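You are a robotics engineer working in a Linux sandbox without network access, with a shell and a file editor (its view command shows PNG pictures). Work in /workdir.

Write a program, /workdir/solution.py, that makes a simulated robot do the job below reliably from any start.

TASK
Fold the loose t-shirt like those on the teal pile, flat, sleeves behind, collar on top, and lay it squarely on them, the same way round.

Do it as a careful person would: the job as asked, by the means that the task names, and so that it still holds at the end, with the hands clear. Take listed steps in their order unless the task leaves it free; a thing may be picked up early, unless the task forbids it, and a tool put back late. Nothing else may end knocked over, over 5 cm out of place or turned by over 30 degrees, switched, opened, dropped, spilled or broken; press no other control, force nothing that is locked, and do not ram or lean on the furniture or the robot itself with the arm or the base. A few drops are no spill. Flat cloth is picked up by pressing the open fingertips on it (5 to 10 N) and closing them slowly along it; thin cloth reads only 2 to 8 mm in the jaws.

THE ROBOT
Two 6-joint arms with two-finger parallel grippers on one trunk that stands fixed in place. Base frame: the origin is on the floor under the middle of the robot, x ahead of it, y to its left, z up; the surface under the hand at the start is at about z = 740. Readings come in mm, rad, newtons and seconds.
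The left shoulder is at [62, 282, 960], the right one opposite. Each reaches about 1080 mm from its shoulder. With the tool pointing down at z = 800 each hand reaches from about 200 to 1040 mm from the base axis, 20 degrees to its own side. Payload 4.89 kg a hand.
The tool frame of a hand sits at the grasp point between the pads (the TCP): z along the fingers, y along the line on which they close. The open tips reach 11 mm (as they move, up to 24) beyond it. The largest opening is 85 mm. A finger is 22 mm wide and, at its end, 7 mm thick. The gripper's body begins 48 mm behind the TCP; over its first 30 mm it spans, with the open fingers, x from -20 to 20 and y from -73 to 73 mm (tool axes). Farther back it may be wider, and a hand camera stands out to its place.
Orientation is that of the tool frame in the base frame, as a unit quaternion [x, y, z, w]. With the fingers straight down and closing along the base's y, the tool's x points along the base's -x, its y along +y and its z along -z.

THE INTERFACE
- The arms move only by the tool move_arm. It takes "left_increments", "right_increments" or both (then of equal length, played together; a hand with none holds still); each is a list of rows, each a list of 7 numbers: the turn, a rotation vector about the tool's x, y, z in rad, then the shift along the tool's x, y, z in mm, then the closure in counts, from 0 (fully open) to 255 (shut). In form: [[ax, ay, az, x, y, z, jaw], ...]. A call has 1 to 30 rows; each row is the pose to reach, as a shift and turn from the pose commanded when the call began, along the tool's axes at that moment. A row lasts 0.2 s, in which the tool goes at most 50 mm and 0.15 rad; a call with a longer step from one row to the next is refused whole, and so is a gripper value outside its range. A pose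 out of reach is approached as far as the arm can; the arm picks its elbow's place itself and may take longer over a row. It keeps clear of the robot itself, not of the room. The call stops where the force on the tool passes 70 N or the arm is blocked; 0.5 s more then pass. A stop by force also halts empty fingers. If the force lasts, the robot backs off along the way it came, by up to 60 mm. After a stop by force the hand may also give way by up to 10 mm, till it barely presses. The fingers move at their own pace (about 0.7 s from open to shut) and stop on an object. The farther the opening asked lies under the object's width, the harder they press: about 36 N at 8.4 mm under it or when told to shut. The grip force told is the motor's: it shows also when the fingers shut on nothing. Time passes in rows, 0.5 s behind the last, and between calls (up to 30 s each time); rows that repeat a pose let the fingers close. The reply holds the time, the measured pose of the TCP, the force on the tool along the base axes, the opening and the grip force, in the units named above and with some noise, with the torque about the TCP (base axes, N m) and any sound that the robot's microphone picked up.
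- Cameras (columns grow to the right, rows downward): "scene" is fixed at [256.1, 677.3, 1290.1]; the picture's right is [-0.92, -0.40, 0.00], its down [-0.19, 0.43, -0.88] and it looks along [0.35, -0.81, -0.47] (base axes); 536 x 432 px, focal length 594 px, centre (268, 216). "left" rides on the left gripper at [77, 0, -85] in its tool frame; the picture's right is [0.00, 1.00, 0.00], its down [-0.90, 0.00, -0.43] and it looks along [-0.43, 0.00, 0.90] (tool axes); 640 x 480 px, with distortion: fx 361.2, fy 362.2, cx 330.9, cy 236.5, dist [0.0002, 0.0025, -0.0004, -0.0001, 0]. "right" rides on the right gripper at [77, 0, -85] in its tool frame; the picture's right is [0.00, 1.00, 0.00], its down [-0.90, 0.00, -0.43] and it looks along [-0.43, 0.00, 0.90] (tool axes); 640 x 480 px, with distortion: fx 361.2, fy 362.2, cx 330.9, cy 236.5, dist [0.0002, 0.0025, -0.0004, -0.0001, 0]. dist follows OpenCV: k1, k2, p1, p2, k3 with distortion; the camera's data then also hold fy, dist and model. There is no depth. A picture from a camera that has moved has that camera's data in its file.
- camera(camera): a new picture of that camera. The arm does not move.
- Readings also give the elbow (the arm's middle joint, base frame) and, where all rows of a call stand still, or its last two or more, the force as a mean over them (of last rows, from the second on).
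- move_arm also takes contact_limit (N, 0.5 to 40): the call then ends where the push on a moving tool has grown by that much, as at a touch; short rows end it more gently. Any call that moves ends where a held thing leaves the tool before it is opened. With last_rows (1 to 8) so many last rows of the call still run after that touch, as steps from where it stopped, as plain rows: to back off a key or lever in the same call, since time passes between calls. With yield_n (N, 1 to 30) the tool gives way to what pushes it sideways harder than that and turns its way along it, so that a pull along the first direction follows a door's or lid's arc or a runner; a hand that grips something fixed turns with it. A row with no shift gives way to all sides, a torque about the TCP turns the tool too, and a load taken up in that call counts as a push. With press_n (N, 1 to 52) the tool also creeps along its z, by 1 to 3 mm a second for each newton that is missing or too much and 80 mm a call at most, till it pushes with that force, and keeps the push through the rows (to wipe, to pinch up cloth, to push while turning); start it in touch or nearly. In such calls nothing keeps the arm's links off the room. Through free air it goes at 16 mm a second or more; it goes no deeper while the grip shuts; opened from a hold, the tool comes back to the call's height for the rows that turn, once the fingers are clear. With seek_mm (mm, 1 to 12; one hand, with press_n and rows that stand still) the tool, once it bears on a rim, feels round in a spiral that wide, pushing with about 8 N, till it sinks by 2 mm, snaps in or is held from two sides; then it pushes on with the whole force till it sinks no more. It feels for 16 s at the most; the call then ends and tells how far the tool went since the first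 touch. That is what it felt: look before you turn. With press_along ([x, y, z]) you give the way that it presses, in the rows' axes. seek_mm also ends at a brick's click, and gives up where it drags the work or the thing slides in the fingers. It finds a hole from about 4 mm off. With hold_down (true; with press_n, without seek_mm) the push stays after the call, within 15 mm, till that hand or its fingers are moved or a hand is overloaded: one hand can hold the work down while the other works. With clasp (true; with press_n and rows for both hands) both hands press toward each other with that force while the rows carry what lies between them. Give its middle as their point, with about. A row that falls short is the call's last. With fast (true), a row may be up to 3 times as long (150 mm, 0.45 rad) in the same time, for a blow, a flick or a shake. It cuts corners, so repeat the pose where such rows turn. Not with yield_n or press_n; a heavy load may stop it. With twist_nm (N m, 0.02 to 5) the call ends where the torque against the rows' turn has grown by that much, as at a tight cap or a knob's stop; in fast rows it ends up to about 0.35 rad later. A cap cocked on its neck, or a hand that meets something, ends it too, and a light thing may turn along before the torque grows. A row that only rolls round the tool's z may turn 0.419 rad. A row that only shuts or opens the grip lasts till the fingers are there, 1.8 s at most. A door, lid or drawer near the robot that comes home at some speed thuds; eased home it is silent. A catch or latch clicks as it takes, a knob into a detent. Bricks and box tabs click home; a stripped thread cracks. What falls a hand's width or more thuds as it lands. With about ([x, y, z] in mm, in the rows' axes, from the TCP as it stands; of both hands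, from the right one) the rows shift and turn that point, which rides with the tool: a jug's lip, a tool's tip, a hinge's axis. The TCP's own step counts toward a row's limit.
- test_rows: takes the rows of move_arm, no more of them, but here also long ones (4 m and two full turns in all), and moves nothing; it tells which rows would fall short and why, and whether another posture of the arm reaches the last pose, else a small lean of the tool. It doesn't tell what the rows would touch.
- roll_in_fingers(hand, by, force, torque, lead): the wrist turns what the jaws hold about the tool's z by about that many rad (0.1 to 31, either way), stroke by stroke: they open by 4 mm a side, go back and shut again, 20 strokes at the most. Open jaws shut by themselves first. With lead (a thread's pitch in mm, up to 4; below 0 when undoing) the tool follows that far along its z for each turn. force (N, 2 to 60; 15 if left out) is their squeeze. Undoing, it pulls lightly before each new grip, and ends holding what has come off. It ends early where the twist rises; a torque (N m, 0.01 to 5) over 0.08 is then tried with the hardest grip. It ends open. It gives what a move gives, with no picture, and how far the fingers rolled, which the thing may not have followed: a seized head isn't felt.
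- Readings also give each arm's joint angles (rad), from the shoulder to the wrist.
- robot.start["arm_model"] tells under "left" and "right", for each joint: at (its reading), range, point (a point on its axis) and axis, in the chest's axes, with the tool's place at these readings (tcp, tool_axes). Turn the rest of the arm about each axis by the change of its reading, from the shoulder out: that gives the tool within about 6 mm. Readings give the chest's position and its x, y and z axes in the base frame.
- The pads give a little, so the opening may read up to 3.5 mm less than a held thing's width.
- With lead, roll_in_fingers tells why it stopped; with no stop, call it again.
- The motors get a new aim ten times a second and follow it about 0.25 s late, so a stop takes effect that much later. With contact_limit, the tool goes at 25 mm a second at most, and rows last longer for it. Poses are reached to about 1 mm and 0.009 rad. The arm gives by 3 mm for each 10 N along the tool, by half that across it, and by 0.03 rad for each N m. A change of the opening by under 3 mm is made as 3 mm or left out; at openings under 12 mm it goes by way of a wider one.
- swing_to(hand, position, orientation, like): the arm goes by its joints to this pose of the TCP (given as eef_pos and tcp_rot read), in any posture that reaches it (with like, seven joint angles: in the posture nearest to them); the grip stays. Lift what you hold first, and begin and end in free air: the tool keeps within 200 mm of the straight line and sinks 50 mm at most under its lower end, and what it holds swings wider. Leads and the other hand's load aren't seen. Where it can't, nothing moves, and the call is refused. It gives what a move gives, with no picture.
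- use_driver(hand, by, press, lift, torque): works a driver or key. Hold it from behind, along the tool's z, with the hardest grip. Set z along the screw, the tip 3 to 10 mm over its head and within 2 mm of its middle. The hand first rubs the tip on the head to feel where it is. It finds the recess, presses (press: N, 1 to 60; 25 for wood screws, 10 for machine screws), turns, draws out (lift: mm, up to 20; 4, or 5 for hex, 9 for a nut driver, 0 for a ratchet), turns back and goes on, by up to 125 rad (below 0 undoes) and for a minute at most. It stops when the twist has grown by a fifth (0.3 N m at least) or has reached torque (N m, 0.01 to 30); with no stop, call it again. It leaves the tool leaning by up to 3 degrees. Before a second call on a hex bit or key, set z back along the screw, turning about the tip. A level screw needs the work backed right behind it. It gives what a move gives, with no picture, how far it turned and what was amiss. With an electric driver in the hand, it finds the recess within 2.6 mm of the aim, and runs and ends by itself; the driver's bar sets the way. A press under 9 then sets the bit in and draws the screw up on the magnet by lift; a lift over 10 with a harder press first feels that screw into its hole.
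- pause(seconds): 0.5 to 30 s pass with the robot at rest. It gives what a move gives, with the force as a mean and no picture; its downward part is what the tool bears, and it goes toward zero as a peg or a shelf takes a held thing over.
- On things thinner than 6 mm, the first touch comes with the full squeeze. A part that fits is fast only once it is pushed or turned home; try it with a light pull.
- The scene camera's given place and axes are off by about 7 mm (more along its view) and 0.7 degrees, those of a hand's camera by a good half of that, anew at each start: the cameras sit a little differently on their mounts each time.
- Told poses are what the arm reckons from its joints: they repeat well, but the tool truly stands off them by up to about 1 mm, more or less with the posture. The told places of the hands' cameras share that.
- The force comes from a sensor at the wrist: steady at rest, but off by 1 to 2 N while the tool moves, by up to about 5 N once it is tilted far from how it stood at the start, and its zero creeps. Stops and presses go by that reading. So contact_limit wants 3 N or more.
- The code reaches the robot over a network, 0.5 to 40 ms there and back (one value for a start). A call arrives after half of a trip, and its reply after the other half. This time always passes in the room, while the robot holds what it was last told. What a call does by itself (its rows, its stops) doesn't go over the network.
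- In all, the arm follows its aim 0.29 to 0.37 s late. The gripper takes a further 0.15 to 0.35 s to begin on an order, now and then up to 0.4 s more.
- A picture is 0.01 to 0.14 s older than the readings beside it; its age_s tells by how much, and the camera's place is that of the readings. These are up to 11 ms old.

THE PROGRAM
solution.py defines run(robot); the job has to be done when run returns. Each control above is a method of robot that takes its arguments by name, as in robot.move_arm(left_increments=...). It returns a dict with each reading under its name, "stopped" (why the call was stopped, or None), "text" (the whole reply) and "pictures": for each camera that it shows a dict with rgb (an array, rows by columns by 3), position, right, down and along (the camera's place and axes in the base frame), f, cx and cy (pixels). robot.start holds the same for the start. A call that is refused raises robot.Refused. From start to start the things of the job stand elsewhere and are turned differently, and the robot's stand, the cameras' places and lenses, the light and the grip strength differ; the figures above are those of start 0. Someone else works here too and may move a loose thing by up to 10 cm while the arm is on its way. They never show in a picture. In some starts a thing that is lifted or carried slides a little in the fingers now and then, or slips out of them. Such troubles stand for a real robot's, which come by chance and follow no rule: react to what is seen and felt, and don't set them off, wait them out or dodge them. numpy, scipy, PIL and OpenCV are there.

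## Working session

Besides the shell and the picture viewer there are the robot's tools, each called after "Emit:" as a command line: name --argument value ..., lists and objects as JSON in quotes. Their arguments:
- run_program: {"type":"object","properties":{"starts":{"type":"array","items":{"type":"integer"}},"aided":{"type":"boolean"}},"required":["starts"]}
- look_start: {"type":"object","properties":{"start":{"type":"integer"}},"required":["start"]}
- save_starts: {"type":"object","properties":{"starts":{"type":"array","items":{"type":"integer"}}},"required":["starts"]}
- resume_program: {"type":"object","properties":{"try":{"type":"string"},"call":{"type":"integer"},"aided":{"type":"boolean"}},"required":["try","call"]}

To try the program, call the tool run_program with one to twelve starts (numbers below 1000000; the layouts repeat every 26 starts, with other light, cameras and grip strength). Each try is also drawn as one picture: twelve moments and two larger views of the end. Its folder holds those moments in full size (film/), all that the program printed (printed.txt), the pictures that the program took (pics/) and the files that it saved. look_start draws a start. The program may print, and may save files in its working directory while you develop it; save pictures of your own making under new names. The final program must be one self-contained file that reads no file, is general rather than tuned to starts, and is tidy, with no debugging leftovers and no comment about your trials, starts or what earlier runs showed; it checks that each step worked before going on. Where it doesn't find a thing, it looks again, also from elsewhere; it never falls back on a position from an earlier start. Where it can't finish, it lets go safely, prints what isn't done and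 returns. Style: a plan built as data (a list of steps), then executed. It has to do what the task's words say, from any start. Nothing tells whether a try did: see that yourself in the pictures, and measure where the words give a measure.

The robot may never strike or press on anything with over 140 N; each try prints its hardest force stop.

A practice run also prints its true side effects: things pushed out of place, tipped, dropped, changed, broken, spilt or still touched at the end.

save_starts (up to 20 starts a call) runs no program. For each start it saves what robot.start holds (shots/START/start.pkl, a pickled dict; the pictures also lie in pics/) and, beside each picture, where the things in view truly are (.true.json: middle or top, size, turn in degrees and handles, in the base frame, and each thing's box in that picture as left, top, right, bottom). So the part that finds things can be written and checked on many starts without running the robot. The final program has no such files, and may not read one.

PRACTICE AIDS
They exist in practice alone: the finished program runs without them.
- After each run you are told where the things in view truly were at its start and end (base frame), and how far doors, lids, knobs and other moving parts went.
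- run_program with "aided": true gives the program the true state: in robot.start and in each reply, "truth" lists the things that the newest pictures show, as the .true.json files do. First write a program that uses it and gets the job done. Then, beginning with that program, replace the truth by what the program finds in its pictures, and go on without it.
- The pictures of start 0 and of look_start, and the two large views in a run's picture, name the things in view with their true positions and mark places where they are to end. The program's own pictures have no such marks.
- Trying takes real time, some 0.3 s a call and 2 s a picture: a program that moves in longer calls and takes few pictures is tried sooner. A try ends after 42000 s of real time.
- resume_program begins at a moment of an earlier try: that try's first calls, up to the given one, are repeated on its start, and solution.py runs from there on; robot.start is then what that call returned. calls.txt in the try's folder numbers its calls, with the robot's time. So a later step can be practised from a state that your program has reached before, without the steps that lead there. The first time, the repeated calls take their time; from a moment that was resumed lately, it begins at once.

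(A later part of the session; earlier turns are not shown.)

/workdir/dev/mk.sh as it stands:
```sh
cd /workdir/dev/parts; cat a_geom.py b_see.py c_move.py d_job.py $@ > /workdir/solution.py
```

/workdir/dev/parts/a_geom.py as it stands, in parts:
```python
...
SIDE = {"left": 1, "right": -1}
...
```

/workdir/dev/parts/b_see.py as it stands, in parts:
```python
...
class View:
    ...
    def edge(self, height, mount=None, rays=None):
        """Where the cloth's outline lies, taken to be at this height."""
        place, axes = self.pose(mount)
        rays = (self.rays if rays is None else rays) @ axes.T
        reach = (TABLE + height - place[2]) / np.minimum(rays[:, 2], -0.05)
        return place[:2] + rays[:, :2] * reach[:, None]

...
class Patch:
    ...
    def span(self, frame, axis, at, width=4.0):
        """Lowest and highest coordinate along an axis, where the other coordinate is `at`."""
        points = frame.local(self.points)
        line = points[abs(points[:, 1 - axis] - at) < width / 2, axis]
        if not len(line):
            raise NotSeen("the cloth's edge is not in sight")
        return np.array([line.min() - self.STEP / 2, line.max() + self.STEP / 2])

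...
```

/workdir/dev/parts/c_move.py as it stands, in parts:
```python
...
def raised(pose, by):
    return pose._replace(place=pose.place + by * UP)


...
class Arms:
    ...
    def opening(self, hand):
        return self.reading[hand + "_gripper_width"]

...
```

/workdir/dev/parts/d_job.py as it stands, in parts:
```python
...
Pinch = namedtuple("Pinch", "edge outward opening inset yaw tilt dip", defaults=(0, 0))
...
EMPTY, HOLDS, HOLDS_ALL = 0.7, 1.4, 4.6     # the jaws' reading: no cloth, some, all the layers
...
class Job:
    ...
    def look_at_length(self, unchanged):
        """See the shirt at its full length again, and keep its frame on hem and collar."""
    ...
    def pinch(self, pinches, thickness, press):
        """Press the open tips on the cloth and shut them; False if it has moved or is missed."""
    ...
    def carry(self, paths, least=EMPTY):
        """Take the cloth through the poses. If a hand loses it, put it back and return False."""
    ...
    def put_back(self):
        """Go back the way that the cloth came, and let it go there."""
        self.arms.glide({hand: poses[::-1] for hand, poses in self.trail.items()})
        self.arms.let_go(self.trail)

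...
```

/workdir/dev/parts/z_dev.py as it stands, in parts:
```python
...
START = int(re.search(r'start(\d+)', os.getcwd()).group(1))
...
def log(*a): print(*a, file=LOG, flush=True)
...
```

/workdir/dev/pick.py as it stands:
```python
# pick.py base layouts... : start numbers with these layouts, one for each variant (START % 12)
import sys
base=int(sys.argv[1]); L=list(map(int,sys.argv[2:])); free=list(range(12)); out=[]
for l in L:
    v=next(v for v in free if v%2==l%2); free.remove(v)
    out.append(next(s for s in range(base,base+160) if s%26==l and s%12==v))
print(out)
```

Emit:
run_program --starts '[627,681,660,639,679,682,631,676,653,629,662,671]' --aided true

```text
start 627: the program ran to its end; ended at 126 s after 100 calls; force stops 0; side effects: none; picture: runs/020_start627/film.png
truly, at the start (base frame, mm): teal t-shirt middle [497.0, -31.0, 742.0], its own corners (two of the hem, then the upper outer ends) [[224.0, -192.0, 742.0], [252.0, 171.0, 742.0], [645.0, 233.0, 743.0], [602.0, -314.0, 743.0]], the middle of its top edge [720.0, -48.0, 742.0], 100% lying open; folded teal t-shirt middle [499.0, -508.0, 771.0], turned -112.0 degrees; folded teal t-shirt middle [509.0, -505.0, 750.0], turned -114.0 degrees
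truly, at the end (base frame, mm): teal t-shirt middle [478.0, -508.0, 793.0], its own corners (two of the hem, then the upper outer ends) [[598.0, -539.0, 799.0], [576.0, -614.0, 795.0], [531.0, -506.0, 787.0], [491.0, -405.0, 793.0]], the middle of its top edge [570.0, -527.0, 798.0], 29% lying open; folded teal t-shirt middle [492.0, -503.0, 771.0], turned -116.0 degrees; folded teal t-shirt middle [507.0, -504.0, 750.0], turned -115.0 degrees

start 681: the program ran to its end; ended at 132 s after 100 calls; force stops 0; side effects: none; picture: runs/020_start681/film.png
truly, at the start (base frame, mm): teal t-shirt middle [547.0, -29.0, 742.0], its own corners (two of the hem, then the upper outer ends) [[271.0, -186.0, 742.0], [306.0, 177.0, 742.0], [699.0, 233.0, 743.0], [648.0, -314.0, 743.0]], the middle of its top edge [770.0, -50.0, 742.0], 100% lying open; folded teal t-shirt middle [431.0, -448.0, 771.0], turned -78.0 degrees; folded teal t-shirt middle [442.0, -436.0, 750.0], turned -80.0 degrees
truly, at the end (base frame, mm): teal t-shirt middle [415.0, -454.0, 793.0], its own corners (two of the hem, then the upper outer ends) [[524.0, -415.0, 796.0], [547.0, -466.0, 797.0], [443.0, -410.0, 806.0], [398.0, -398.0, 790.0]], the middle of its top edge [521.0, -429.0, 791.0], 27% lying open; folded teal t-shirt middle [429.0, -449.0, 771.0], turned -78.0 degrees; folded teal t-shirt middle [440.0, -436.0, 750.0], turned -80.0 degrees

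start 660: the program ran to its end; ended at 132 s after 104 calls; force stops 0; side effects: none; picture: runs/020_start660/film.png
truly, at the start (base frame, mm): teal t-shirt middle [482.0, -89.0, 742.0], its own corners (two of the hem, then the upper outer ends) [[219.0, -267.0, 742.0], [226.0, 98.0, 742.0], [614.0, 183.0, 743.0], [604.0, -366.0, 743.0]], the middle of its top edge [706.0, -93.0, 742.0], 100% lying open; folded teal t-shirt middle [404.0, -559.0, 771.0], turned -92.0 degrees; folded teal t-shirt middle [413.0, -557.0, 750.0], turned -94.0 degrees
truly, at the end (base frame, mm): teal t-shirt middle [393.0, -557.0, 794.0], its own corners (two of the hem, then the upper outer ends) [[518.0, -526.0, 797.0], [519.0, -589.0, 793.0], [440.0, -555.0, 787.0], [375.0, -502.0, 790.0]], the middle of its top edge [500.0, -546.0, 795.0], 28% lying open

start 639: the program ran to its end; ended at 131 s after 99 calls; force stops 0; side effects: none; picture: runs/020_start639/film.png
truly, at the start (base frame, mm): teal t-shirt middle [494.0, 63.0, 742.0], its own corners (two of the hem, then the upper outer ends) [[208.0, -76.0, 742.0], [267.0, 284.0, 742.0], [663.0, 313.0, 743.0], [575.0, -229.0, 743.0]], the middle of its top edge [715.0, 27.0, 742.0], 100% lying open; folded teal t-shirt middle [469.0, -423.0, 771.0], turned -102.0 degrees; folded teal t-shirt middle [479.0, -427.0, 750.0], turned -104.0 degrees
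truly, at the end (base frame, mm): teal t-shirt middle [457.0, -419.0, 793.0], its own corners (two of the hem, then the upper outer ends) [[582.0, -423.0, 792.0], [579.0, -513.0, 797.0], [489.0, -377.0, 805.0], [458.0, -341.0, 791.0]], the middle of its top edge [564.0, -432.0, 791.0], 29% lying open; folded teal t-shirt middle [469.0, -423.0, 771.0], turned -102.0 degrees; folded teal t-shirt middle [479.0, -427.0, 750.0], turned -104.0 degrees

start 679: the program ran to its end; ended at 135 s after 102 calls; force stops 0; side effects: none; picture: runs/020_start679/film.png
truly, at the start (base frame, mm): teal t-shirt middle [497.0, -31.0, 742.0], its own corners (two of the hem, then the upper outer ends) [[224.0, -192.0, 742.0], [252.0, 171.0, 742.0], [645.0, 233.0, 743.0], [602.0, -314.0, 743.0]], the middle of its top edge [720.0, -48.0, 742.0], 100% lying open; folded teal t-shirt middle [499.0, -508.0, 771.0], turned -112.0 degrees; folded teal t-shirt middle [509.0, -505.0, 750.0], turned -114.0 degrees
truly, at the end (base frame, mm): teal t-shirt middle [482.0, -508.0, 793.0], its own corners (two of the hem, then the upper outer ends) [[600.0, -528.0, 797.0], [590.0, -625.0, 788.0], [526.0, -499.0, 787.0], [501.0, -430.0, 790.0]], the middle of its top edge [575.0, -544.0, 791.0], 30% lying open; folded teal t-shirt middle [499.0, -508.0, 771.0], turned -112.0 degrees; folded teal t-shirt middle [509.0, -505.0, 750.0], turned -114.0 degrees

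start 682: the program ran to its end; ended at 129 s after 97 calls; force stops 0; side effects: none; picture: runs/020_start682/film.png
truly, at the start (base frame, mm): teal t-shirt middle [531.0, 20.0, 742.0], its own corners (two of the hem, then the upper outer ends) [[277.0, -170.0, 742.0], [266.0, 194.0, 742.0], [649.0, 299.0, 743.0], [666.0, -250.0, 743.0]], the middle of its top edge [755.0, 27.0, 742.0], 100% lying open; folded teal t-shirt middle [510.0, -477.0, 771.0], turned -73.0 degrees; folded teal t-shirt middle [520.0, -464.0, 750.0], turned -75.0 degrees
truly, at the end (base frame, mm): teal t-shirt middle [494.0, -478.0, 793.0], its own corners (two of the hem, then the upper outer ends) [[602.0, -398.0, 792.0], [638.0, -481.0, 797.0], [523.0, -442.0, 787.0], [472.0, -405.0, 791.0]], the middle of its top edge [590.0, -448.0, 788.0], 30% lying open; folded teal t-shirt middle [510.0, -477.0, 771.0], turned -73.0 degrees; folded teal t-shirt middle [520.0, -464.0, 750.0], turned -75.0 degrees

start 631: the program ran to its end; ended at 131 s after 97 calls; force stops 0; side effects: none; picture: runs/020_start631/film.png
truly, at the start (base frame, mm): teal t-shirt middle [613.0, -5.0, 742.0], its own corners (two of the hem, then the upper outer ends) [[355.0, -189.0, 742.0], [352.0, 176.0, 743.0], [738.0, 270.0, 743.0], [742.0, -278.0, 743.0]], the middle of its top edge [837.0, -3.0, 742.0], 100% lying open; folded teal t-shirt middle [439.0, -443.0, 771.0], turned -106.0 degrees; folded teal t-shirt middle [449.0, -444.0, 750.0], turned -109.0 degrees
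truly, at the end (base frame, mm): teal t-shirt middle [426.0, -440.0, 794.0], its own corners (two of the hem, then the upper outer ends) [[547.0, -462.0, 798.0], [543.0, -512.0, 796.0], [456.0, -393.0, 813.0], [409.0, -397.0, 791.0]], the middle of its top edge [528.0, -462.0, 792.0], 27% lying open; folded teal t-shirt middle [449.0, -444.0, 750.0], turned -109.0 degrees

start 676: the program ran to its end; ended at 129 s after 100 calls; force stops 0; side effects: none; picture: runs/020_start676/film.png
truly, at the start (base frame, mm): teal t-shirt middle [540.0, 104.0, 742.0], its own corners (two of the hem, then the upper outer ends) [[310.0, -115.0, 742.0], [256.0, 246.0, 742.0], [625.0, 394.0, 743.0], [706.0, -149.0, 743.0]], the middle of its top edge [761.0, 136.0, 742.0], 100% lying open; folded teal t-shirt middle [463.0, -438.0, 771.0], turned -67.0 degrees; folded teal t-shirt middle [470.0, -428.0, 750.0], turned -69.0 degrees
truly, at the end (base frame, mm): teal t-shirt middle [457.0, -445.0, 792.0], its own corners (two of the hem, then the upper outer ends) [[553.0, -359.0, 797.0], [591.0, -463.0, 795.0], [507.0, -416.0, 790.0], [502.0, -444.0, 787.0]], the middle of its top edge [561.0, -402.0, 789.0], 30% lying open; folded teal t-shirt middle [463.0, -438.0, 771.0], turned -67.0 degrees; folded teal t-shirt middle [470.0, -428.0, 750.0], turned -69.0 degrees

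start 653: the program ran to its end; ended at 135 s after 102 calls; force stops 0; side effects: none; picture: runs/020_start653/film.png
truly, at the start (base frame, mm): teal t-shirt middle [497.0, -31.0, 742.0], its own corners (two of the hem, then the upper outer ends) [[224.0, -192.0, 742.0], [252.0, 171.0, 742.0], [645.0, 233.0, 743.0], [602.0, -314.0, 743.0]], the middle of its top edge [720.0, -48.0, 742.0], 100% lying open; folded teal t-shirt middle [499.0, -508.0, 771.0], turned -112.0 degrees; folded teal t-shirt middle [509.0, -505.0, 750.0], turned -114.0 degrees
truly, at the end (base frame, mm): teal t-shirt middle [478.0, -505.0, 793.0], its own corners (two of the hem, then the upper outer ends) [[596.0, -539.0, 797.0], [600.0, -602.0, 790.0], [524.0, -515.0, 786.0], [489.0, -505.0, 786.0]], the middle of its top edge [556.0, -533.0, 787.0], 31% lying open; folded teal t-shirt middle [499.0, -508.0, 771.0], turned -112.0 degrees

start 629: the program ran to its end; ended at 126 s after 100 calls; force stops 0; side effects: none; picture: runs/020_start629/film.png
truly, at the start (base frame, mm): teal t-shirt middle [547.0, -29.0, 742.0], its own corners (two of the hem, then the upper outer ends) [[271.0, -186.0, 742.0], [306.0, 177.0, 742.0], [699.0, 233.0, 743.0], [648.0, -314.0, 743.0]], the middle of its top edge [770.0, -50.0, 742.0], 100% lying open; folded teal t-shirt middle [431.0, -448.0, 771.0], turned -78.0 degrees; folded teal t-shirt middle [442.0, -436.0, 750.0], turned -80.0 degrees
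truly, at the end (base frame, mm): teal t-shirt middle [419.0, -453.0, 793.0], its own corners (two of the hem, then the upper outer ends) [[513.0, -395.0, 792.0], [551.0, -481.0, 792.0], [467.0, -429.0, 787.0], [404.0, -401.0, 792.0]], the middle of its top edge [530.0, -432.0, 788.0], 30% lying open; folded teal t-shirt middle [431.0, -448.0, 771.0], turned -78.0 degrees; folded teal t-shirt middle [442.0, -436.0, 750.0], turned -80.0 degrees

start 662: the program ran to its end; ended at 137 s after 98 calls; force stops 0; side effects: none; picture: runs/020_start662/film.png
truly, at the start (base frame, mm): teal t-shirt middle [595.0, 33.0, 742.0], its own corners (two of the hem, then the upper outer ends) [[336.0, -150.0, 742.0], [335.0, 215.0, 742.0], [721.0, 308.0, 743.0], [723.0, -241.0, 743.0]], the middle of its top edge [819.0, 34.0, 742.0], 100% lying open; folded teal t-shirt middle [534.0, -488.0, 771.0], turned -60.0 degrees; folded teal t-shirt middle [540.0, -480.0, 750.0], turned -62.0 degrees
truly, at the end (base frame, mm): teal t-shirt middle [523.0, -499.0, 793.0], its own corners (two of the hem, then the upper outer ends) [[625.0, -413.0, 792.0], [629.0, -491.0, 799.0], [551.0, -463.0, 805.0], [554.0, -460.0, 786.0]], the middle of its top edge [620.0, -442.0, 789.0], 30% lying open; folded teal t-shirt middle [534.0, -488.0, 771.0], turned -60.0 degrees; folded teal t-shirt middle [540.0, -480.0, 750.0], turned -62.0 degrees

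start 671: the program ran to its end; ended at 127 s after 95 calls; force stops 0; side effects: none; picture: runs/020_start671/film.png
truly, at the start (base frame, mm): teal t-shirt middle [547.0, 34.0, 742.0], its own corners (two of the hem, then the upper outer ends) [[260.0, -101.0, 742.0], [322.0, 258.0, 742.0], [719.0, 283.0, 743.0], [625.0, -258.0, 743.0]], the middle of its top edge [768.0, -4.0, 742.0], 100% lying open; folded teal t-shirt middle [478.0, -435.0, 771.0], turned -106.0 degrees; folded teal t-shirt middle [487.0, -435.0, 750.0], turned -109.0 degrees
truly, at the end (base frame, mm): teal t-shirt middle [470.0, -431.0, 793.0], its own corners (two of the hem, then the upper outer ends) [[597.0, -447.0, 798.0], [581.0, -521.0, 796.0], [527.0, -429.0, 797.0], [480.0, -369.0, 790.0]], the middle of its top edge [573.0, -447.0, 796.0], 29% lying open; folded teal t-shirt middle [478.0, -435.0, 771.0], turned -106.0 degrees; folded teal t-shirt middle [487.0, -435.0, 750.0], turned -109.0 degrees
```

```bash
cd /workdir; python3 dev/three.py 020 627 681 660 639 679 682 631 676 653 629 662 671
```

```text
627 -110/97 -116/102 -102/93 | 3.9 2.1 | tops [7, 31, 44, 44, 40, 94] neck [-113, -8, 8] [74, 12, 58] [[-120,-106],[108,-118],[123,75],[-116,102]] 5
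681 -106/100 -111/104 -101/98 | 4.1 2.4 | tops [7, 22, 29, 37, 33, 76] neck [-112, 3, 8] [93, 0, 51] [[-118,94],[-120,-101],[112,-108],[110,89]] 5
660 -107/101 -98/103 -85/107 | 3.2 3.6 | tops [7, 20, 44, 41, 37, 77] neck [-110, -13, 7] [93, 15, 55] [[-118,102],[-119,-99],[116,-91],[110,109]] 5
639 -107/97 -112/100 -98/98 | 5.3 2.0 | tops [7, 29, 35, 44, 41, 77] neck [-107, -10, 6] [94, 13, 51] [[-110,-103],[119,-114],[118,99],[-114,103]] 5
679 -105/104 -110/103 -102/99 | 4.3 5.6 | tops [7, 31, 32, 35, 32, 77] neck [-115, -1, 9] [85, 0, 51] [[-115,-98],[129,-109],[114,105],[-123,100]] 5
682 -104/100 -111/102 -100/97 | 3.6 2.9 | tops [7, 27, 28, 38, 35, 78] neck [-112, 8, 10] [88, 6, 48] [[-124,97],[-113,-101],[123,-103],[115,112]] 5
631 -108/93 -110/96 -100/89 | 3.6 2.4 | tops [7, 30, 40, 43, 41, 83] neck [-112, 8, 9] [89, 10, 52] [[-115,-103],[119,-103],[118,88],[-119,95]] 5
676 -108/100 -112/102 -104/98 | 6.3 5.0 | tops [7, 24, 27, 38, 35, 75] neck [-115, 1, 4] [104, -4, 49] [[-117,103],[-123,-94],[103,-119],[117,101]] 5
653 -105/97 -111/101 -100/98 | 3.6 2.5 | tops [7, 26, 33, 51, 39, 86] neck [-107, 2, 16] [62, 0, 47] [[-113,-103],[128,-103],[118,89],[-122,101]] 5
629 -106/100 -112/103 -103/98 | 5.2 4.0 | tops [7, 24, 38, 42, 40, 78] neck [-116, 1, 8] [99, -4, 48] [[-120,100],[-119,-100],[110,-112],[101,108]] 5
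662 -105/100 -111/104 -103/101 | 5.2 4.1 | tops [7, 25, 28, 44, 34, 74] neck [-118, 6, 4] [99, -1, 49] [[-114,99],[-124,-101],[93,-118],[122,85]] 5
671 -106/97 -110/101 -100/99 | 3.1 3.1 | tops [7, 25, 27, 38, 37, 77] neck [-110, -3, 7] [94, 17, 56] [[-118,-97],[122,-108],[123,98],[-116,103]] 5
```

View /workdir/dev/t.png

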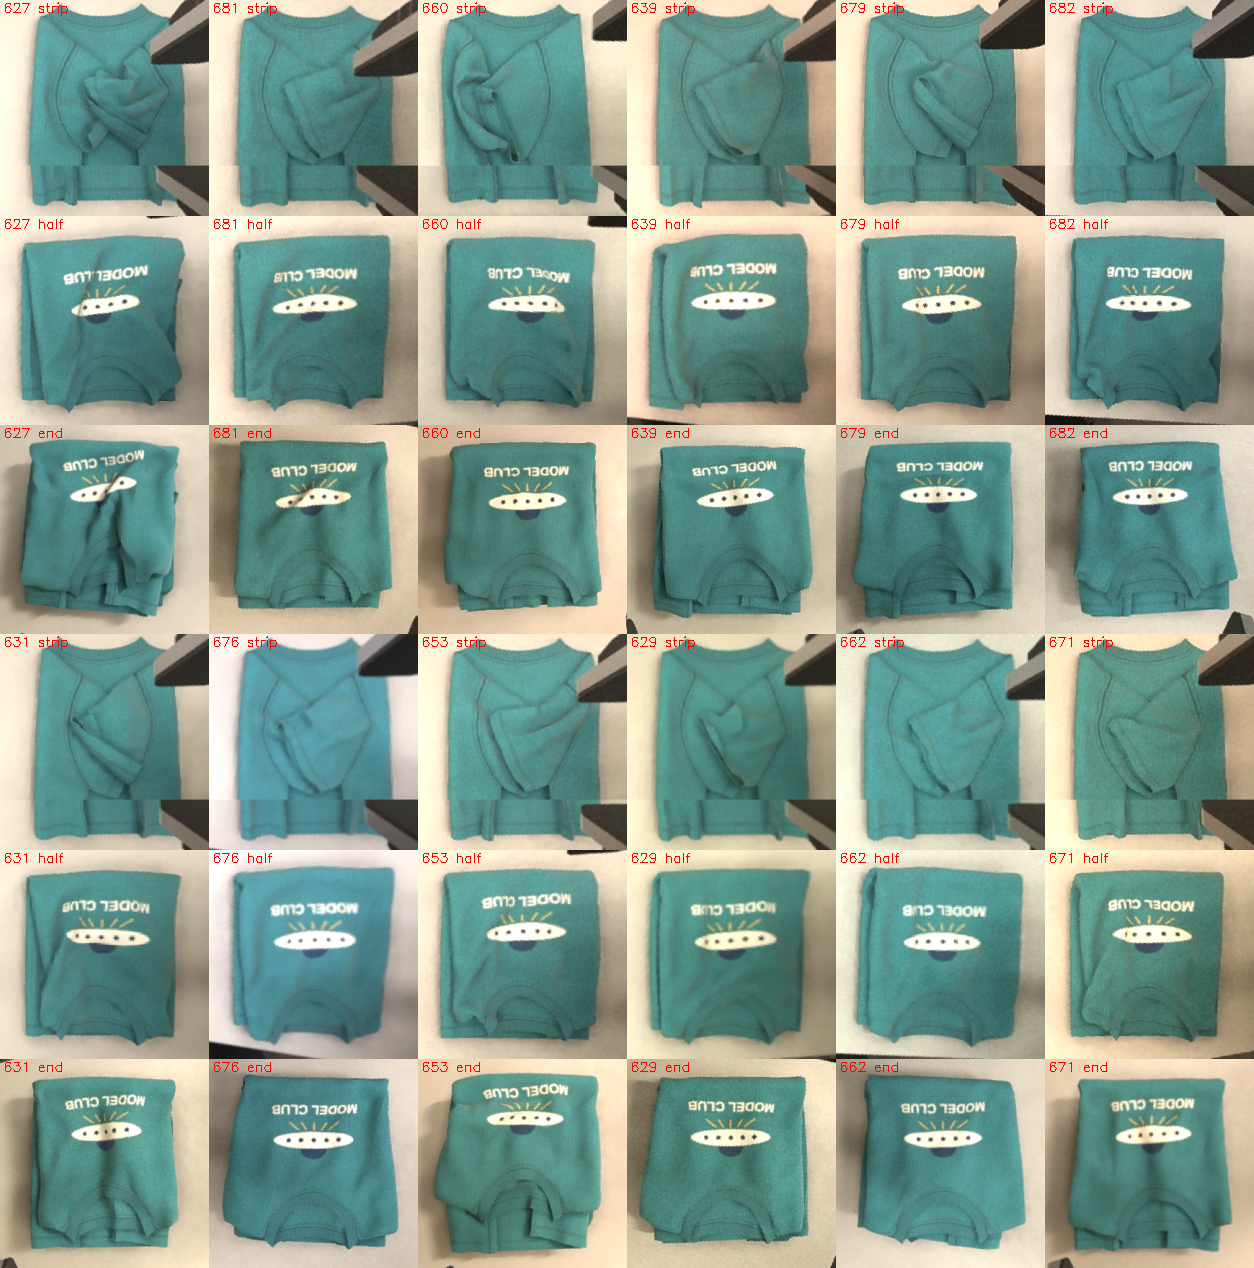

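```bash
cd /workdir; sed -i 's/^CUFF_STROKE, HEM_STROKE, SHOULDER_STROKE = .*/CUFF_STROKE, HEM_STROKE, SHOULDER_STROKE = (46, 70, 15), (40, 55, 15), (50, 75, 22)/' dev/parts/d_job.py; cat > dev/parts/z_var.py <<'E'
KINDS = [(80, 34, 13, 7), (80, 42, 13, 5), (80, 42, 13, 0), (80, 42, 6, 6), (86, 38, 13, 2), (80, 34, 20, 0)]
def trials(job):
    arms = job.arms
    for i in range(6):
        k = (START + (i if START % 12 < 6 else -i)) % 6; at, opening, inset, dip = KINDS[k]
        pinches = {hand: Pinch((job.patch.span(job.frame, 0, side * at)[1], side * at), 0, opening, inset, -90 * side, dip=dip) for hand, side in SIDE.items()}
        global HOLDS; HOLDS = -1
        if job.pinch(pinches, 8, 8):
            job.carry({h: [raised(arms.aim[h], by) for by in (10, 20, 30)] for h in SIDE}, -1)
            log('TRIAL', i, k, *[arms.opening(h) for h in SIDE], *[round(p.edge[0]) for p in pinches.values()]); job.put_back()
        if i < 5: job.look_at_length(False)
PLAN = PLAN[:4] + [('trials', trials, ())]
E
sh dev/mk.sh z_dev.py z_var.py; python3 dev/mock.py 3; grep -c TRIAL /tmp/m/000_start3/log.txt; python3 dev/pick.py 700 3 5 10 15 6 7 0 12 21 4 13 14
```

```text
3 t=115 [-460.  264.] [ 62. 606.] []
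6
[757, 759, 816, 821, 734, 787, 832, 714, 801, 836, 767, 742]/workdir/dev/mock.py:82: RuntimeWarning: invalid value encountered in divide
  a,_,b,_=min(rel.values(),key=lambda r:np.linalg.norm(r[0]-r[2])); n=(a-b)/np.linalg.norm(a-b); L=np.linalg.norm(a-b)
```

```bash
cd /workdir; ls; ls runs | tail -20; cat dev/mk.sh; wc -l dev/parts/*; cat dev/parts/z_var.py
```

```text
dev
pics
runs
shots
solution.py
start0
019_start653
019_start660
019_start662
019_start671
019_start676
019_start679
019_start681
019_start682
020_start627
020_start629
020_start631
020_start639
020_start653
020_start660
020_start662
020_start671
020_start676
020_start679
020_start681
020_start682
cd /workdir/dev/parts; cat a_geom.py b_see.py c_move.py d_job.py $@ > /workdir/solution.py
   87 dev/parts/a_geom.py
  237 dev/parts/b_see.py
  120 dev/parts/c_move.py
  480 dev/parts/d_job.py
   84 dev/parts/z_dev.py
   27 dev/parts/z_probe.py
   12 dev/parts/z_var.py
 1047 total
KINDS = [(80, 34, 13, 7), (80, 42, 13, 5), (80, 42, 13, 0), (80, 42, 6, 6), (86, 38, 13, 2), (80, 34, 20, 0)]
def trials(job):
    arms = job.arms
    for i in range(6):
        k = (START + (i if START % 12 < 6 else -i)) % 6; at, opening, inset, dip = KINDS[k]
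        pinches = {hand: Pinch((job.patch.span(job.frame, 0, side * at)[1], side * at), 0, opening, inset, -90 * side, dip=dip) for hand, side in SIDE.items()}
        global HOLDS; HOLDS = -1
        if job.pinch(pinches, 8, 8):
            job.carry({h: [raised(arms.aim[h], by) for by in (10, 20, 30)] for h in SIDE}, -1)
            log('TRIAL', i, k, *[arms.opening(h) for h in SIDE], *[round(p.edge[0]) for p in pinches.values()]); job.put_back()
        if i < 5: job.look_at_length(False)
PLAN = PLAN[:4] + [('trials', trials, ())]
```

```bash
cd /workdir; cat dev/parts/d_job.py
```

```text
# ---------------------------------------------------------------- the job

# A pinch across an edge: the edge's point and outward direction, the jaws' opening, how far
# inside the edge the outer finger lands, and the hand's heading; all in the cloth's frame.
# The hand may tilt toward its camera and dip toward the edge.
Pinch = namedtuple("Pinch", "edge outward opening inset yaw tilt dip", defaults=(0, 0))
Pile = namedtuple("Pile", "frame length width height polygon")

# The opening and the inset for each kind of pinch.
CUFF_JAWS, HEM_JAWS, SHOULDER_JAWS, CREASE_JAWS = (24, 7), (28, 7), (34, 13), (38, 0)
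# How far short of its mirror image a flap is laid down, for the cloth that bends and gathers.
CUFF_SLACK, HEM_SLACK, COLLAR_SLACK = 25, 11, -11
# The opening, length and last height of the stroke by which a hand leaves a flap.
CUFF_STROKE, HEM_STROKE, SHOULDER_STROKE = (46, 70, 15), (40, 55, 15), (50, 75, 22)
CUFF_AT = 0.67                       # share of the cuff's length from its lower end to the pinch
SHOULDER_AT, SHOULDER_DIP = 80, 7    # a shoulder pinch's distance from the middle, and its dip
LEAN, SWEEP = 30, 30                 # of a hand at a fold's end, and its way out of the cloth
AJAR = 36                            # the opening with which the jaws leave the cloth
SPREAD = 72                          # of each hand from the crease's middle
FACING = {"left": 1, "right": -1}    # which end of the crease each hand holds, at first
CHANGED = {"left": -1, "right": 1}   # and after the quarter turn
SPRING = 24                          # from the shut fingers to the crease that they let go
# The held line's way onto the pile: how far it is from its end, and how high above the top.
LAY = np.array([(240, 250), (232, 235), (220, 220), (198, 207), (175, 194), (152, 180), (130, 164),
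                (107, 145), (85, 125), (63, 102), (42, 78), (26, 58), (12, 40), (4, 28), (0, 20)])
# Stances of two hands that hold one line: their lean along the heading, and how far the left
# and the right one tilt away from each other. The best come first.
UPRIGHT = (0, 10, 10)
FAR_STANCES = ((10, 15, 10), (25, 22, 10), (30, 34, 10), (45, 34, 10), (60, 40, 10), (70, 48, 10))
NEAR_STANCES = [(lean, *tilts) for lean in (0, -15, -30, -45)
                for tilts in ((10, 10), (22, 10), (25, -5), (34, 10))]
EMPTY, HOLDS, HOLDS_ALL = 0.7, 1.4, 4.6     # the jaws' reading: no cloth, some, all the layers
ASTRAY = 45                          # a fold that is off by more than this has failed
TRIES = 4


def eased(start, end, count):
    """Steps from start to end that begin and finish slowly."""
    return [start + (end - start) * (1 - np.cos(np.pi * i / count)) / 2
            for i in range(1, count + 1)]


def held_point(pinch):
    """Where the shut fingers stand: the inner one stays, the outer one gathers the cloth."""
    return np.array(pinch.edge) - unit(pinch.outward) * (pinch.inset + pinch.opening - 2)


def pinch_pose(frame, pinch, thickness):
    """The pose of the open hand just above the cloth."""
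    yaw = frame.yaw + pinch.yaw
    lean = pinch.dip * unit(frame.yaw + pinch.outward + 90) - pinch.tilt * unit(yaw + 90)
    middle = held_point(pinch) + unit(pinch.outward) * (pinch.opening / 2 - 2)
    return tips_at(frame(*middle, thickness + 2), downward(yaw, np.append(lean, 0)), pinch.opening)


def fold_arc(frame, pinch, goal, toward, lean, end_height, rows, stroke, twist=0, pull=0):
    """The arc that turns a pinched flap over, and the open hand's stroke that lays its end flat.

    A pull first draws the cloth the other way.
    """
    ahead = frame.direction(toward)
    axis = np.cross(UP, ahead) * lean
    start = frame(*held_point(pinch)) - pull * ahead
    end = frame(*goal) - pull * ahead
    arc = [tips_at(start + pull * (1 - i / 3) * ahead + 4 * i * UP,
                   downward(frame.yaw + pinch.yaw), 0) for i in (1, 2, 3) if pull]
    low = 12 if pull else 2
    for k in np.arange(1, rows + 1) / rows:
        place = start + (end - start) * (1 - np.cos(np.pi * k)) / 2
        rise = 0.36 * np.linalg.norm(end - start) * np.sin(np.pi * k)
        arc.append(tips_at(place + (rise + low + (end_height - low) * k) * UP,
                           downward(frame.yaw + pinch.yaw + twist * k, axis * k), 0))
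    if stroke is None:
        out = SWEEP * ahead + (8 + 17 * np.sin(np.radians(lean))) * UP
        clear = Pose(arc[-1].place + out, arc[-1].turn, AJAR)
        return arc, [between(arc[-1]._replace(opening=AJAR), clear, 0.4), clear, raised(clear, 70)._replace(opening=OPEN)]
    opening, length, height = stroke
    out = [tips_at(end + on * ahead + up * UP, downward(frame.yaw + pinch.yaw + twist), opening)
           for on, up in ((12, end_height), (length, height))]
    return arc, out + [raised(out[-1], 80)._replace(opening=OPEN)]


def line_paths(holders, rows, opening=0):
    """Both hands' poses for rows of the held line's middle, height, heading and stance."""
    paths = {hand: [] for hand in holders}
    for x, y, height, yaw, lean, *tilts in rows:
        at = Frame((x, y), yaw)
        for hand, tilt in zip(SIDE, tilts):
            side = holders[hand]
            turn = (Rotation.from_rotvec(np.radians(lean) * at.direction((0, 1)))
                    * downward(yaw - 90 * side, at.direction((-side * tilt, 0))))
            paths[hand].append(tips_at(at(0, side * SPREAD, height), turn, opening))
    return paths


def turn_rows(start, yaw, stride):
    """Draw the packet along the table while it turns round its middle to a new heading."""
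    yaws = np.interp(np.linspace(0, 1, 21), (0.11, 0.87), (start.yaw, yaw))
    track = start.base((-110, 0)) + (stride * np.cumsum(unit(yaws), 1) + 110 * unit(yaws)).T
    heights = np.append(np.full(len(yaws) - 1, 24), 18)
    return [np.r_[xy, height, a, UPRIGHT] for xy, height, a in zip(track, heights, yaws)]


def stack_rows(start, end, level, far, near):
    """The rows that lift the packet till it hangs, that swing it round and that lay it down."""
    lifted = np.r_[start.base((-60, 0)), level + LAY[0, 1], start.yaw, UPRIGHT]
    lay = [np.r_[end.base((-back, 0)), level + height, end.yaw,
                 near + np.subtract(far, near) * min(back / 200, 1)] for back, height in LAY]
    count = int(max(np.linalg.norm((lay[0] - lifted)[:2]) / 24, abs(end.yaw - start.yaw) / 5))
    return (eased(np.r_[start.origin, 25, start.yaw, UPRIGHT], lifted, 11),
            eased(lifted, lay[0], count) + lay[:1] * 2, lay[1:])


def way_out(row):
    """The rows by which the hands leave a line that they have laid down at this row."""
    return [row + np.r_[ahead * unit(row[3]), up, np.zeros(4)]
            for ahead, up in ((14, 0), (20, 20), (10, 50))]


class Job:
    def __init__(self, robot):
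        self.robot, self.arms = robot, Arms(robot)
        self.mounts = {hand: np.zeros(6) for hand in SIDE}
        self.frame = self.half = self.seen = self.patch = self.pile = self.trail = None

    # ---- looking

    def views(self, hands=SIDE):
        return [View(hand, self.robot.camera(camera=hand)["pictures"][hand], self.arms.reading,
                     self.mounts) for hand in hands]

    def look_from(self, poses):
        self.arms.travel(poses)
        return self.views(poses)

    def look_at_shirt(self, frame, height):
        """Both hands look down on the shirt from the two sides of a frame."""
        for lift, spread in ((330, 140), (400, 170)):
            views = self.look_from({hand: Pose(frame(0, side * spread, lift), downward(
                frame.yaw - 90 * side), OPEN) for hand, side in SIDE.items()})
            try:
                self.patch = Patch(views, frame, height, leave_out=self.pile.polygon)
            except NotSeen:
                continue
            self.seen = self.patch.polygon
            return views
        raise NotSeen("the shirt is not in sight")

    def look_at_length(self, unchanged):
        """See the shirt at its full length again, and keep its frame on hem and collar."""
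        before = centroid(self.seen)
        middle = Frame(self.frame.base((self.half[NECK, 0] / 2, 0)), self.frame.yaw)
        rim = np.vstack([view.edge(2) for view in self.look_at_shirt(middle, 5)])
        rim = rim[polygon_distance(rim, self.seen) < 15]
        shift = centroid(self.seen) - before if unchanged else 0
        guess = Frame(self.frame.origin + shift, self.frame.yaw)
        self.frame = refit(rim, outline(self.half), guess)

    def look_at_packet(self, place, yaw):
        """See the folded shirt; its frame then lies in its middle and points to the crease."""
        self.look_at_shirt(Frame(place, 0), 14)
        self.frame, length, width = self.patch.squared(yaw)
        if max(abs(length - self.pile.length), abs(width - self.pile.width)) > ASTRAY:
            raise Unfinished("the folded shirt has not the size of those on the pile")

    def find_shirt(self):
        """Find the flat shirt, and with it how the hand cameras sit on their mounts."""
        start = self.robot.start
        views = [View(hand, start["pictures"][hand], start, self.mounts) for hand in SIDE]
        for x, y, z in ((520, 0, 1150), (640, 100, 1180), (440, -100, 1180)):
            views += self.look_from({hand: Pose(np.array([x, y + 240.0 * side, z]), downward(
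                -90 * side), OPEN) for hand, side in SIDE.items()})
            frame, score = locate_shirt(views)
            if score < 0.85:
                continue
            views += self.look_from({hand: Pose(frame(230, 160 * side, 230), downward(
                frame.yaw - 30 * side), OPEN) for hand, side in SIDE.items()})
            self.frame, self.half, error = fit_shirt(views, frame, self.mounts)
            if error < 2.5:
                self.seen = self.frame.base(outline(self.half))
                return
            views = []
        raise NotSeen("no flat t-shirt was found")

    def look_at_pile(self, place, back=0, height=360):
        return self.look_from({"right": Pose(np.append(place + [30 - back, 0], TABLE + height),
                                             downward(0, (0, 22 - back / 7, 0)), OPEN)})

    def pile_is_there(self, views):
        """Whether the pile's near corners still are where they were."""
        pile = self.pile
        return all(mismatch(views, pile.polygon, pile.frame(-pile.length / 2, v), pile.height - 17,
                            slack=14) < 0.2 for v in (-pile.width / 2, pile.width / 2))

    def find_pile(self):
        """Find the pile's middle, size and height, and where its collars point."""
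        spots = [np.array(xy, float) for xy in ((480, -430), (620, -430), (380, -330))]
        for spot in ([self.pile.frame.origin] if self.pile else []) + spots:
            first = self.look_at_pile(spot)
            if self.pile and self.pile_is_there(first):
                return
            try:
                frame = Patch(first, Frame(spot, 0), 30, leave_out=self.seen).squared(0)[0]
                views = first + self.look_at_pile(frame.origin,
                                                  -90 if frame.origin[0] < spot[0] else 90)
                height = top_height(views, frame) + 7
                patch = Patch(views, frame, height - 17, 200, self.seen)
                # The chest print lies on the half away from the collar.
                frame, length, width = patch.squared(bearing(frame.origin - patch.print_place()))
            except NotSeen:
                continue
            if 150 < width < length < 330:
                self.pile = Pile(frame, length, width, height, patch.polygon)
                return
        raise NotSeen("the teal pile was not found")

    # ---- taking and carrying cloth

    def pinch(self, pinches, thickness, press):
        """Press the open tips on the cloth and shut them; False if it has moved or is missed."""
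        arms, frame = self.arms, self.frame
        poses = {hand: pinch_pose(frame, pinch, thickness) for hand, pinch in pinches.items()}
        held = {hand: frame(*held_point(pinch)) for hand, pinch in pinches.items()}
        if not arms.travel({hand: raised(pose, 60) for hand, pose in poses.items()}):
            return False
        views = self.views(pinches)
        if any(mismatch(views, self.seen, place, thickness) > 0.2 for place in held.values()):
            return False
        arms.glide({hand: [pose] for hand, pose in poses.items()}, step=32)
        for _ in range(3):
            arms.follow({hand: [arms.aim[hand]] * 3 for hand in poses}, press)
            if all(arms.push(hand) > press / 2 for hand in poses):
                break
        shut = {hand: Pose(np.append(tips_at(held[hand], pose.turn, 0).place[:2],
                                     arms.aim[hand].place[2]), pose.turn, 0)
                for hand, pose in poses.items()}
        arms.follow({hand: [between(arms.aim[hand], shut[hand], min(i / 5, 1))
                            for i in range(1, 7)] for hand in poses}, press)
        self.trail = {hand: [raised(arms.aim[hand], 4)] for hand in poses}
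        if all(arms.opening(hand) >= HOLDS for hand in poses):
            return True
        self.put_back()
        return False

    def carry(self, paths, least=EMPTY):
        """Take the cloth through the poses. If a hand loses it, put it back and return False."""
        arms = self.arms
        for _ in range(3):
            arrived = arms.glide(paths)
            done = 1 + min(np.argmin([np.linalg.norm(pose.place - arms.place(hand))
                                      for pose in path]) for hand, path in paths.items())
            for hand, path in paths.items():
                self.trail[hand] += path[:done]
            if any(arms.opening(hand) < least for hand in paths):
                break
            if arrived:
                return True
            paths = {hand: path[done:] or path[-1:] for hand, path in paths.items()}
        self.put_back()
        return False

    def put_back(self):
        """Go back the way that the cloth came, and let it go there."""
        self.arms.glide({hand: poses[::-1] for hand, poses in self.trail.items()})
        self.arms.let_go(self.trail)

    # ---- folding

    def fold(self, choices, thickness, press):
        """Fold by the first choice in reach; False if it has to be planned anew."""
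        arms = self.arms
        for pinches, moves in choices:
            trial = {}
            for hand, (arc, out) in moves.items():
                pose = pinch_pose(self.frame, pinches[hand], thickness)
                trial[hand] = arms.way_to(hand, raised(pose, 60)) + [pose] + arc + out
            if arms.can_follow(trial):
                break
        else:
            raise OutOfReach("a fold is out of reach")
        if not (self.pinch(pinches, thickness, press)
                and self.carry({hand: arc[:3] for hand, (arc, _) in moves.items()}, HOLDS)
                and self.carry({hand: arc[3:] for hand, (arc, _) in moves.items()})):
            return False
        arms.glide({hand: [arms.aim[hand]._replace(opening=out[0].opening)]
                    for hand, (_, out) in moves.items()})
        arms.glide({hand: out for hand, (_, out) in moves.items()}, step=25)
        return True

    def side_choices(self, side, extra):
        """Ways to fold one side in by its cuff and its hem, the best first."""
        half, line = self.half, self.pile.width / 2 + 2
        along = half[CUFF_TIP] - half[CUFF_LOW]
        outward = bearing(along) + 90
        at_cuff = Pinch((half[CUFF_LOW] + CUFF_AT * along) * [1, side], side * outward,
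                        CUFF_JAWS[0] + 2 * extra, CUFF_JAWS[1] + extra, side * (outward - 90))
        own, other = ("left", "right")[::side]
        for lean, hands, up in product(LEAN * np.array([1, 0.6, 0]), ((own, other), (other, own)),
                                       (22, 36, 50)):
            at_hem = Pinch((up, side * half[HEM, 1]), side * 90, HEM_JAWS[0] + 2 * extra,
                           HEM_JAWS[1] + extra, 180)
            pinches, moves = dict(zip(hands, (at_cuff, at_hem))), {}
            for hand, slack, stroke in zip(hands, (CUFF_SLACK, HEM_SLACK),
                                           (CUFF_STROKE, HEM_STROKE)):
                u, v = held_point(pinches[hand])
                moves[hand] = fold_arc(
                    self.frame, pinches[hand], (u, side * (2 * line + slack) - v), (0, -side), lean,
                    end_height=22 - 2 * side, rows=12, stroke=stroke,
                    twist=1.6 * (side * 90 - pinches[hand].outward))
            yield pinches, moves

    def fold_side(self, side):
        """Fold a side with its sleeve onto the back, to the pile's width."""
        for attempt in range(TRIES):
            folded = self.fold(self.side_choices(side, 2 * attempt), thickness=3, press=6)
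            self.look_at_length(not folded)
            if (side * self.frame.local(self.seen)[:, 1]).max() < self.pile.width / 2 + ASTRAY:
                return
        raise Unfinished("a side is not folded in")

    def half_choices(self, extra):
        """Ways to fold the collar end onto the hem by the shoulders, the best first."""
        frame = self.frame
        hem, collar = self.patch.span(frame, 0, 0)[0], frame.local(self.seen)[:, 0].max()
        pinches = {hand: Pinch((self.patch.span(frame, 0, side * SHOULDER_AT)[1],
                                side * SHOULDER_AT), 0, SHOULDER_JAWS[0] + extra,
                               SHOULDER_JAWS[1] + 2 * extra, -90 * side, dip=SHOULDER_DIP)
                   for hand, side in SIDE.items()}
        for share, pull in product((1, 0.6, 0), (0, 35, 70, 105, 140)):
            moves = {}
            for hand, pinch in pinches.items():
                u, v = held_point(pinch)
                moves[hand] = fold_arc(frame, pinch, (hem + collar - u + COLLAR_SLACK, v), (-1, 0),
                                       share * LEAN, end_height=28, rows=18,
                                       stroke=SHOULDER_STROKE, pull=pull)
            yield pinches, moves

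    def draw_nearer(self, by=60):
        """Pull the strip toward the robot by the middle of its hem."""
        hand = "left" if self.frame.origin[1] > 0 else "right"
        pinch = Pinch((self.patch.span(self.frame, 0, 0)[0], 0), 180, *HEM_JAWS, -90 * SIDE[hand])
        start = pinch_pose(self.frame, pinch, 3)
        way = [tips_at(self.frame(held_point(pinch)[0] - back, 0, 10), start.turn, 0)
               for back in np.linspace(0, by, 4)]
        if not self.arms.can_follow({hand: self.arms.way_to(hand, start) + way}):
            raise OutOfReach("the collar end is out of reach")
        if self.pinch({hand: pinch}, thickness=3, press=6) and self.carry({hand: way}, HOLDS):
            self.arms.let_go([hand])

    def fold_half(self):
        """Fold the collar end onto the hem, which turns the chest up."""
        for attempt in range(TRIES):
            self.frame, length, _ = self.patch.squared(self.frame.yaw)
            if length < self.half[NECK, 0] - ASTRAY:
                break
            try:
                if self.fold(self.half_choices(2 * attempt), thickness=8, press=8):
                    return self.look_at_packet(self.frame.base((-length / 4, 0)), self.frame.yaw)
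            except OutOfReach:
                self.draw_nearer()
            self.look_at_shirt(self.frame, 5)
        raise Unfinished("the shirt is not folded in half")

    # ---- moving the packet

    def crease_pinches(self, holders, extra):
        """Pinches that scoop up the crease near both its ends, and the frame of the held line."""
        edge = np.mean([self.patch.span(self.frame, 0, side * SPREAD)[1] for side in (1, -1)])
        pinches = {hand: Pinch((edge, side * SPREAD), 0, CREASE_JAWS[0] + extra, CREASE_JAWS[1],
                               -90 * side, tilt=UPRIGHT[1]) for hand, side in holders.items()}
        return pinches, Frame(self.frame.base((held_point(pinches["left"])[0], 0)), self.frame.yaw)

    def can_carry(self, holders, pinches, rows, laid=True):
        """Whether the arms reach the crease, these rows and, once it is laid, their way out."""
        some = rows[::-1 - len(rows) // 25][::-1]
        paths = line_paths(holders, some + (way_out(rows[-1]) if laid else []), AJAR)
        return self.arms.can_follow({hand: self.arms.way_to(hand, pinch_pose(
            self.frame, pinches[hand], 12)) + paths[hand] for hand in holders})

    def take_crease(self, pinches, all_layers):
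        """Pinch the crease and lift it a little; False if the jaws hold too little."""
        return self.pinch(pinches, thickness=12, press=7) and self.carry(
            {hand: [raised(self.arms.aim[hand], by) for by in (12, 25)] for hand in pinches},
            HOLDS_ALL if all_layers else HOLDS)

    def leave_crease(self, holders, row):
        """Open the hands while they go on along the heading, so that the crease rolls out."""
        paths = line_paths(holders, way_out(row), AJAR)
        self.arms.glide({hand: path[:1] for hand, path in paths.items()}, step=8)
        self.arms.glide({hand: path[1:] for hand, path in paths.items()}, step=25)

    def plan_turn(self, pinches, start):
        """The first quarter turn that keeps off the pile and leaves the next hold in reach."""
        ways = (1, -1) if self.frame.origin[1] < 50 else (-1, 1)
        for stride, way, angle in product((10, 7, 4.5), ways, (102, 94, 110)):
            rows = turn_rows(start, way * angle, stride)
            swept = np.vstack([Frame(row, row[3]).base(
                [(u, v) for u in (-220, 75) for v in (-115, 0, 115)]) for row in rows])
            again = line_paths(CHANGED, [np.r_[rows[-1][:3], way * (angle - 6), UPRIGHT]])
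            if (polygon_distance(swept, self.pile.polygon).min() > 20
                    and self.can_carry(FACING, pinches, rows)
                    and self.arms.can_follow({hand: self.arms.way_to(hand, pose)
                                              for hand, (pose,) in again.items()})):
                return rows
        raise OutOfReach("the folded shirt can't be turned")

    def turn_packet(self):
        """Draw the packet a quarter turn round, so that the hands can change ends."""
        for attempt in range(TRIES):
            pinches, start = self.crease_pinches(FACING, 4 * attempt)
            rows = self.plan_turn(pinches, start)
            if self.take_crease(pinches, attempt < 1) and self.carry(line_paths(FACING, rows)):
                self.leave_crease(FACING, rows[-1])
                end = Frame(rows[-1], rows[-1][3])
                return self.look_at_packet(end.base((-90, 0)), end.yaw)
            self.look_at_packet(self.frame.origin, self.frame.yaw)
        raise Unfinished("the folded shirt can't be held")

    def plan_stack(self, pinches, start):
        """The way onto the pile, with the first stances in reach at its far and its near end."""
        pile, length = self.pile.frame, self.patch.squared(self.frame.yaw)[1]
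        end = Frame(pile.base((SPRING - length / 2, 0)),
                    start.yaw + wrap(pile.yaw + 180 - start.yaw))
        for far in FAR_STANCES:
            lift, swing, _ = stack_rows(start, end, self.pile.height, far, UPRIGHT)
            if not self.can_carry(CHANGED, pinches, lift + swing, laid=False):
                continue
            for near in NEAR_STANCES:
                lay = stack_rows(start, end, self.pile.height, far, near)[2]
                if self.can_carry(CHANGED, pinches, lift + swing + lay):
                    return lift, swing, lay
        raise OutOfReach("the pile is out of reach")

    def stack(self):
        """Carry the packet the rest of the way round and lay it on the pile."""
        for attempt in range(TRIES):
            self.find_pile()
            pinches, start = self.crease_pinches(CHANGED, 4 * attempt)
            lift, swing, lay = self.plan_stack(pinches, start)
            if self.take_crease(pinches, attempt < 2) and all(
                    self.carry(line_paths(CHANGED, rows)) for rows in (lift, swing, lay)):
                self.leave_crease(CHANGED, lay[-1])
                self.arms.glide(line_paths(CHANGED, lay[6:3:-1], AJAR))
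                return
            self.look_at_packet(self.frame.origin, self.frame.yaw)
        raise Unfinished("the folded shirt can't be held")

    def inspect(self):
        """With the hands clear, see that the shirt lies chest up within the pile's edges."""
        pile = self.pile
        self.arms.travel({"left": Pose(np.array([500.0, 150, TABLE + 280]), downward(-90), OPEN)})
        patch = Patch(self.look_at_pile(pile.frame.origin), pile.frame, pile.height + 15, 200)
        over = abs(pile.frame.local(patch.polygon)).max(0) - [pile.length / 2, pile.width / 2]
        u, v = pile.frame.local(patch.print_place())
        if over.max() > 25 or u > 0 or abs(v) > 25:
            raise Unfinished("the shirt does not lie squarely on the pile")


PLAN = [
    ("find the shirt", Job.find_shirt, ()),
    ("find the pile", Job.find_pile, ()),
    ("fold the left side in", Job.fold_side, (1,)),
    ("fold the right side in", Job.fold_side, (-1,)),
    ("fold the collar end onto the hem", Job.fold_half, ()),
    ("turn the folded shirt", Job.turn_packet, ()),
    ("lay the shirt on the pile", Job.stack, ()),
    ("check that it lies squarely", Job.inspect, ()),
]


def run(robot):
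    job = Job(robot)
    for number, (_, step, arguments) in enumerate(PLAN):
        try:
            step(job, *arguments)
        except (Unfinished, robot.Refused) as trouble:
            job.arms.let_go(SIDE)
            print(f"Stopped: {trouble}. Not done: " + "; ".join(s[0] for s in PLAN[number:]))
            return
```

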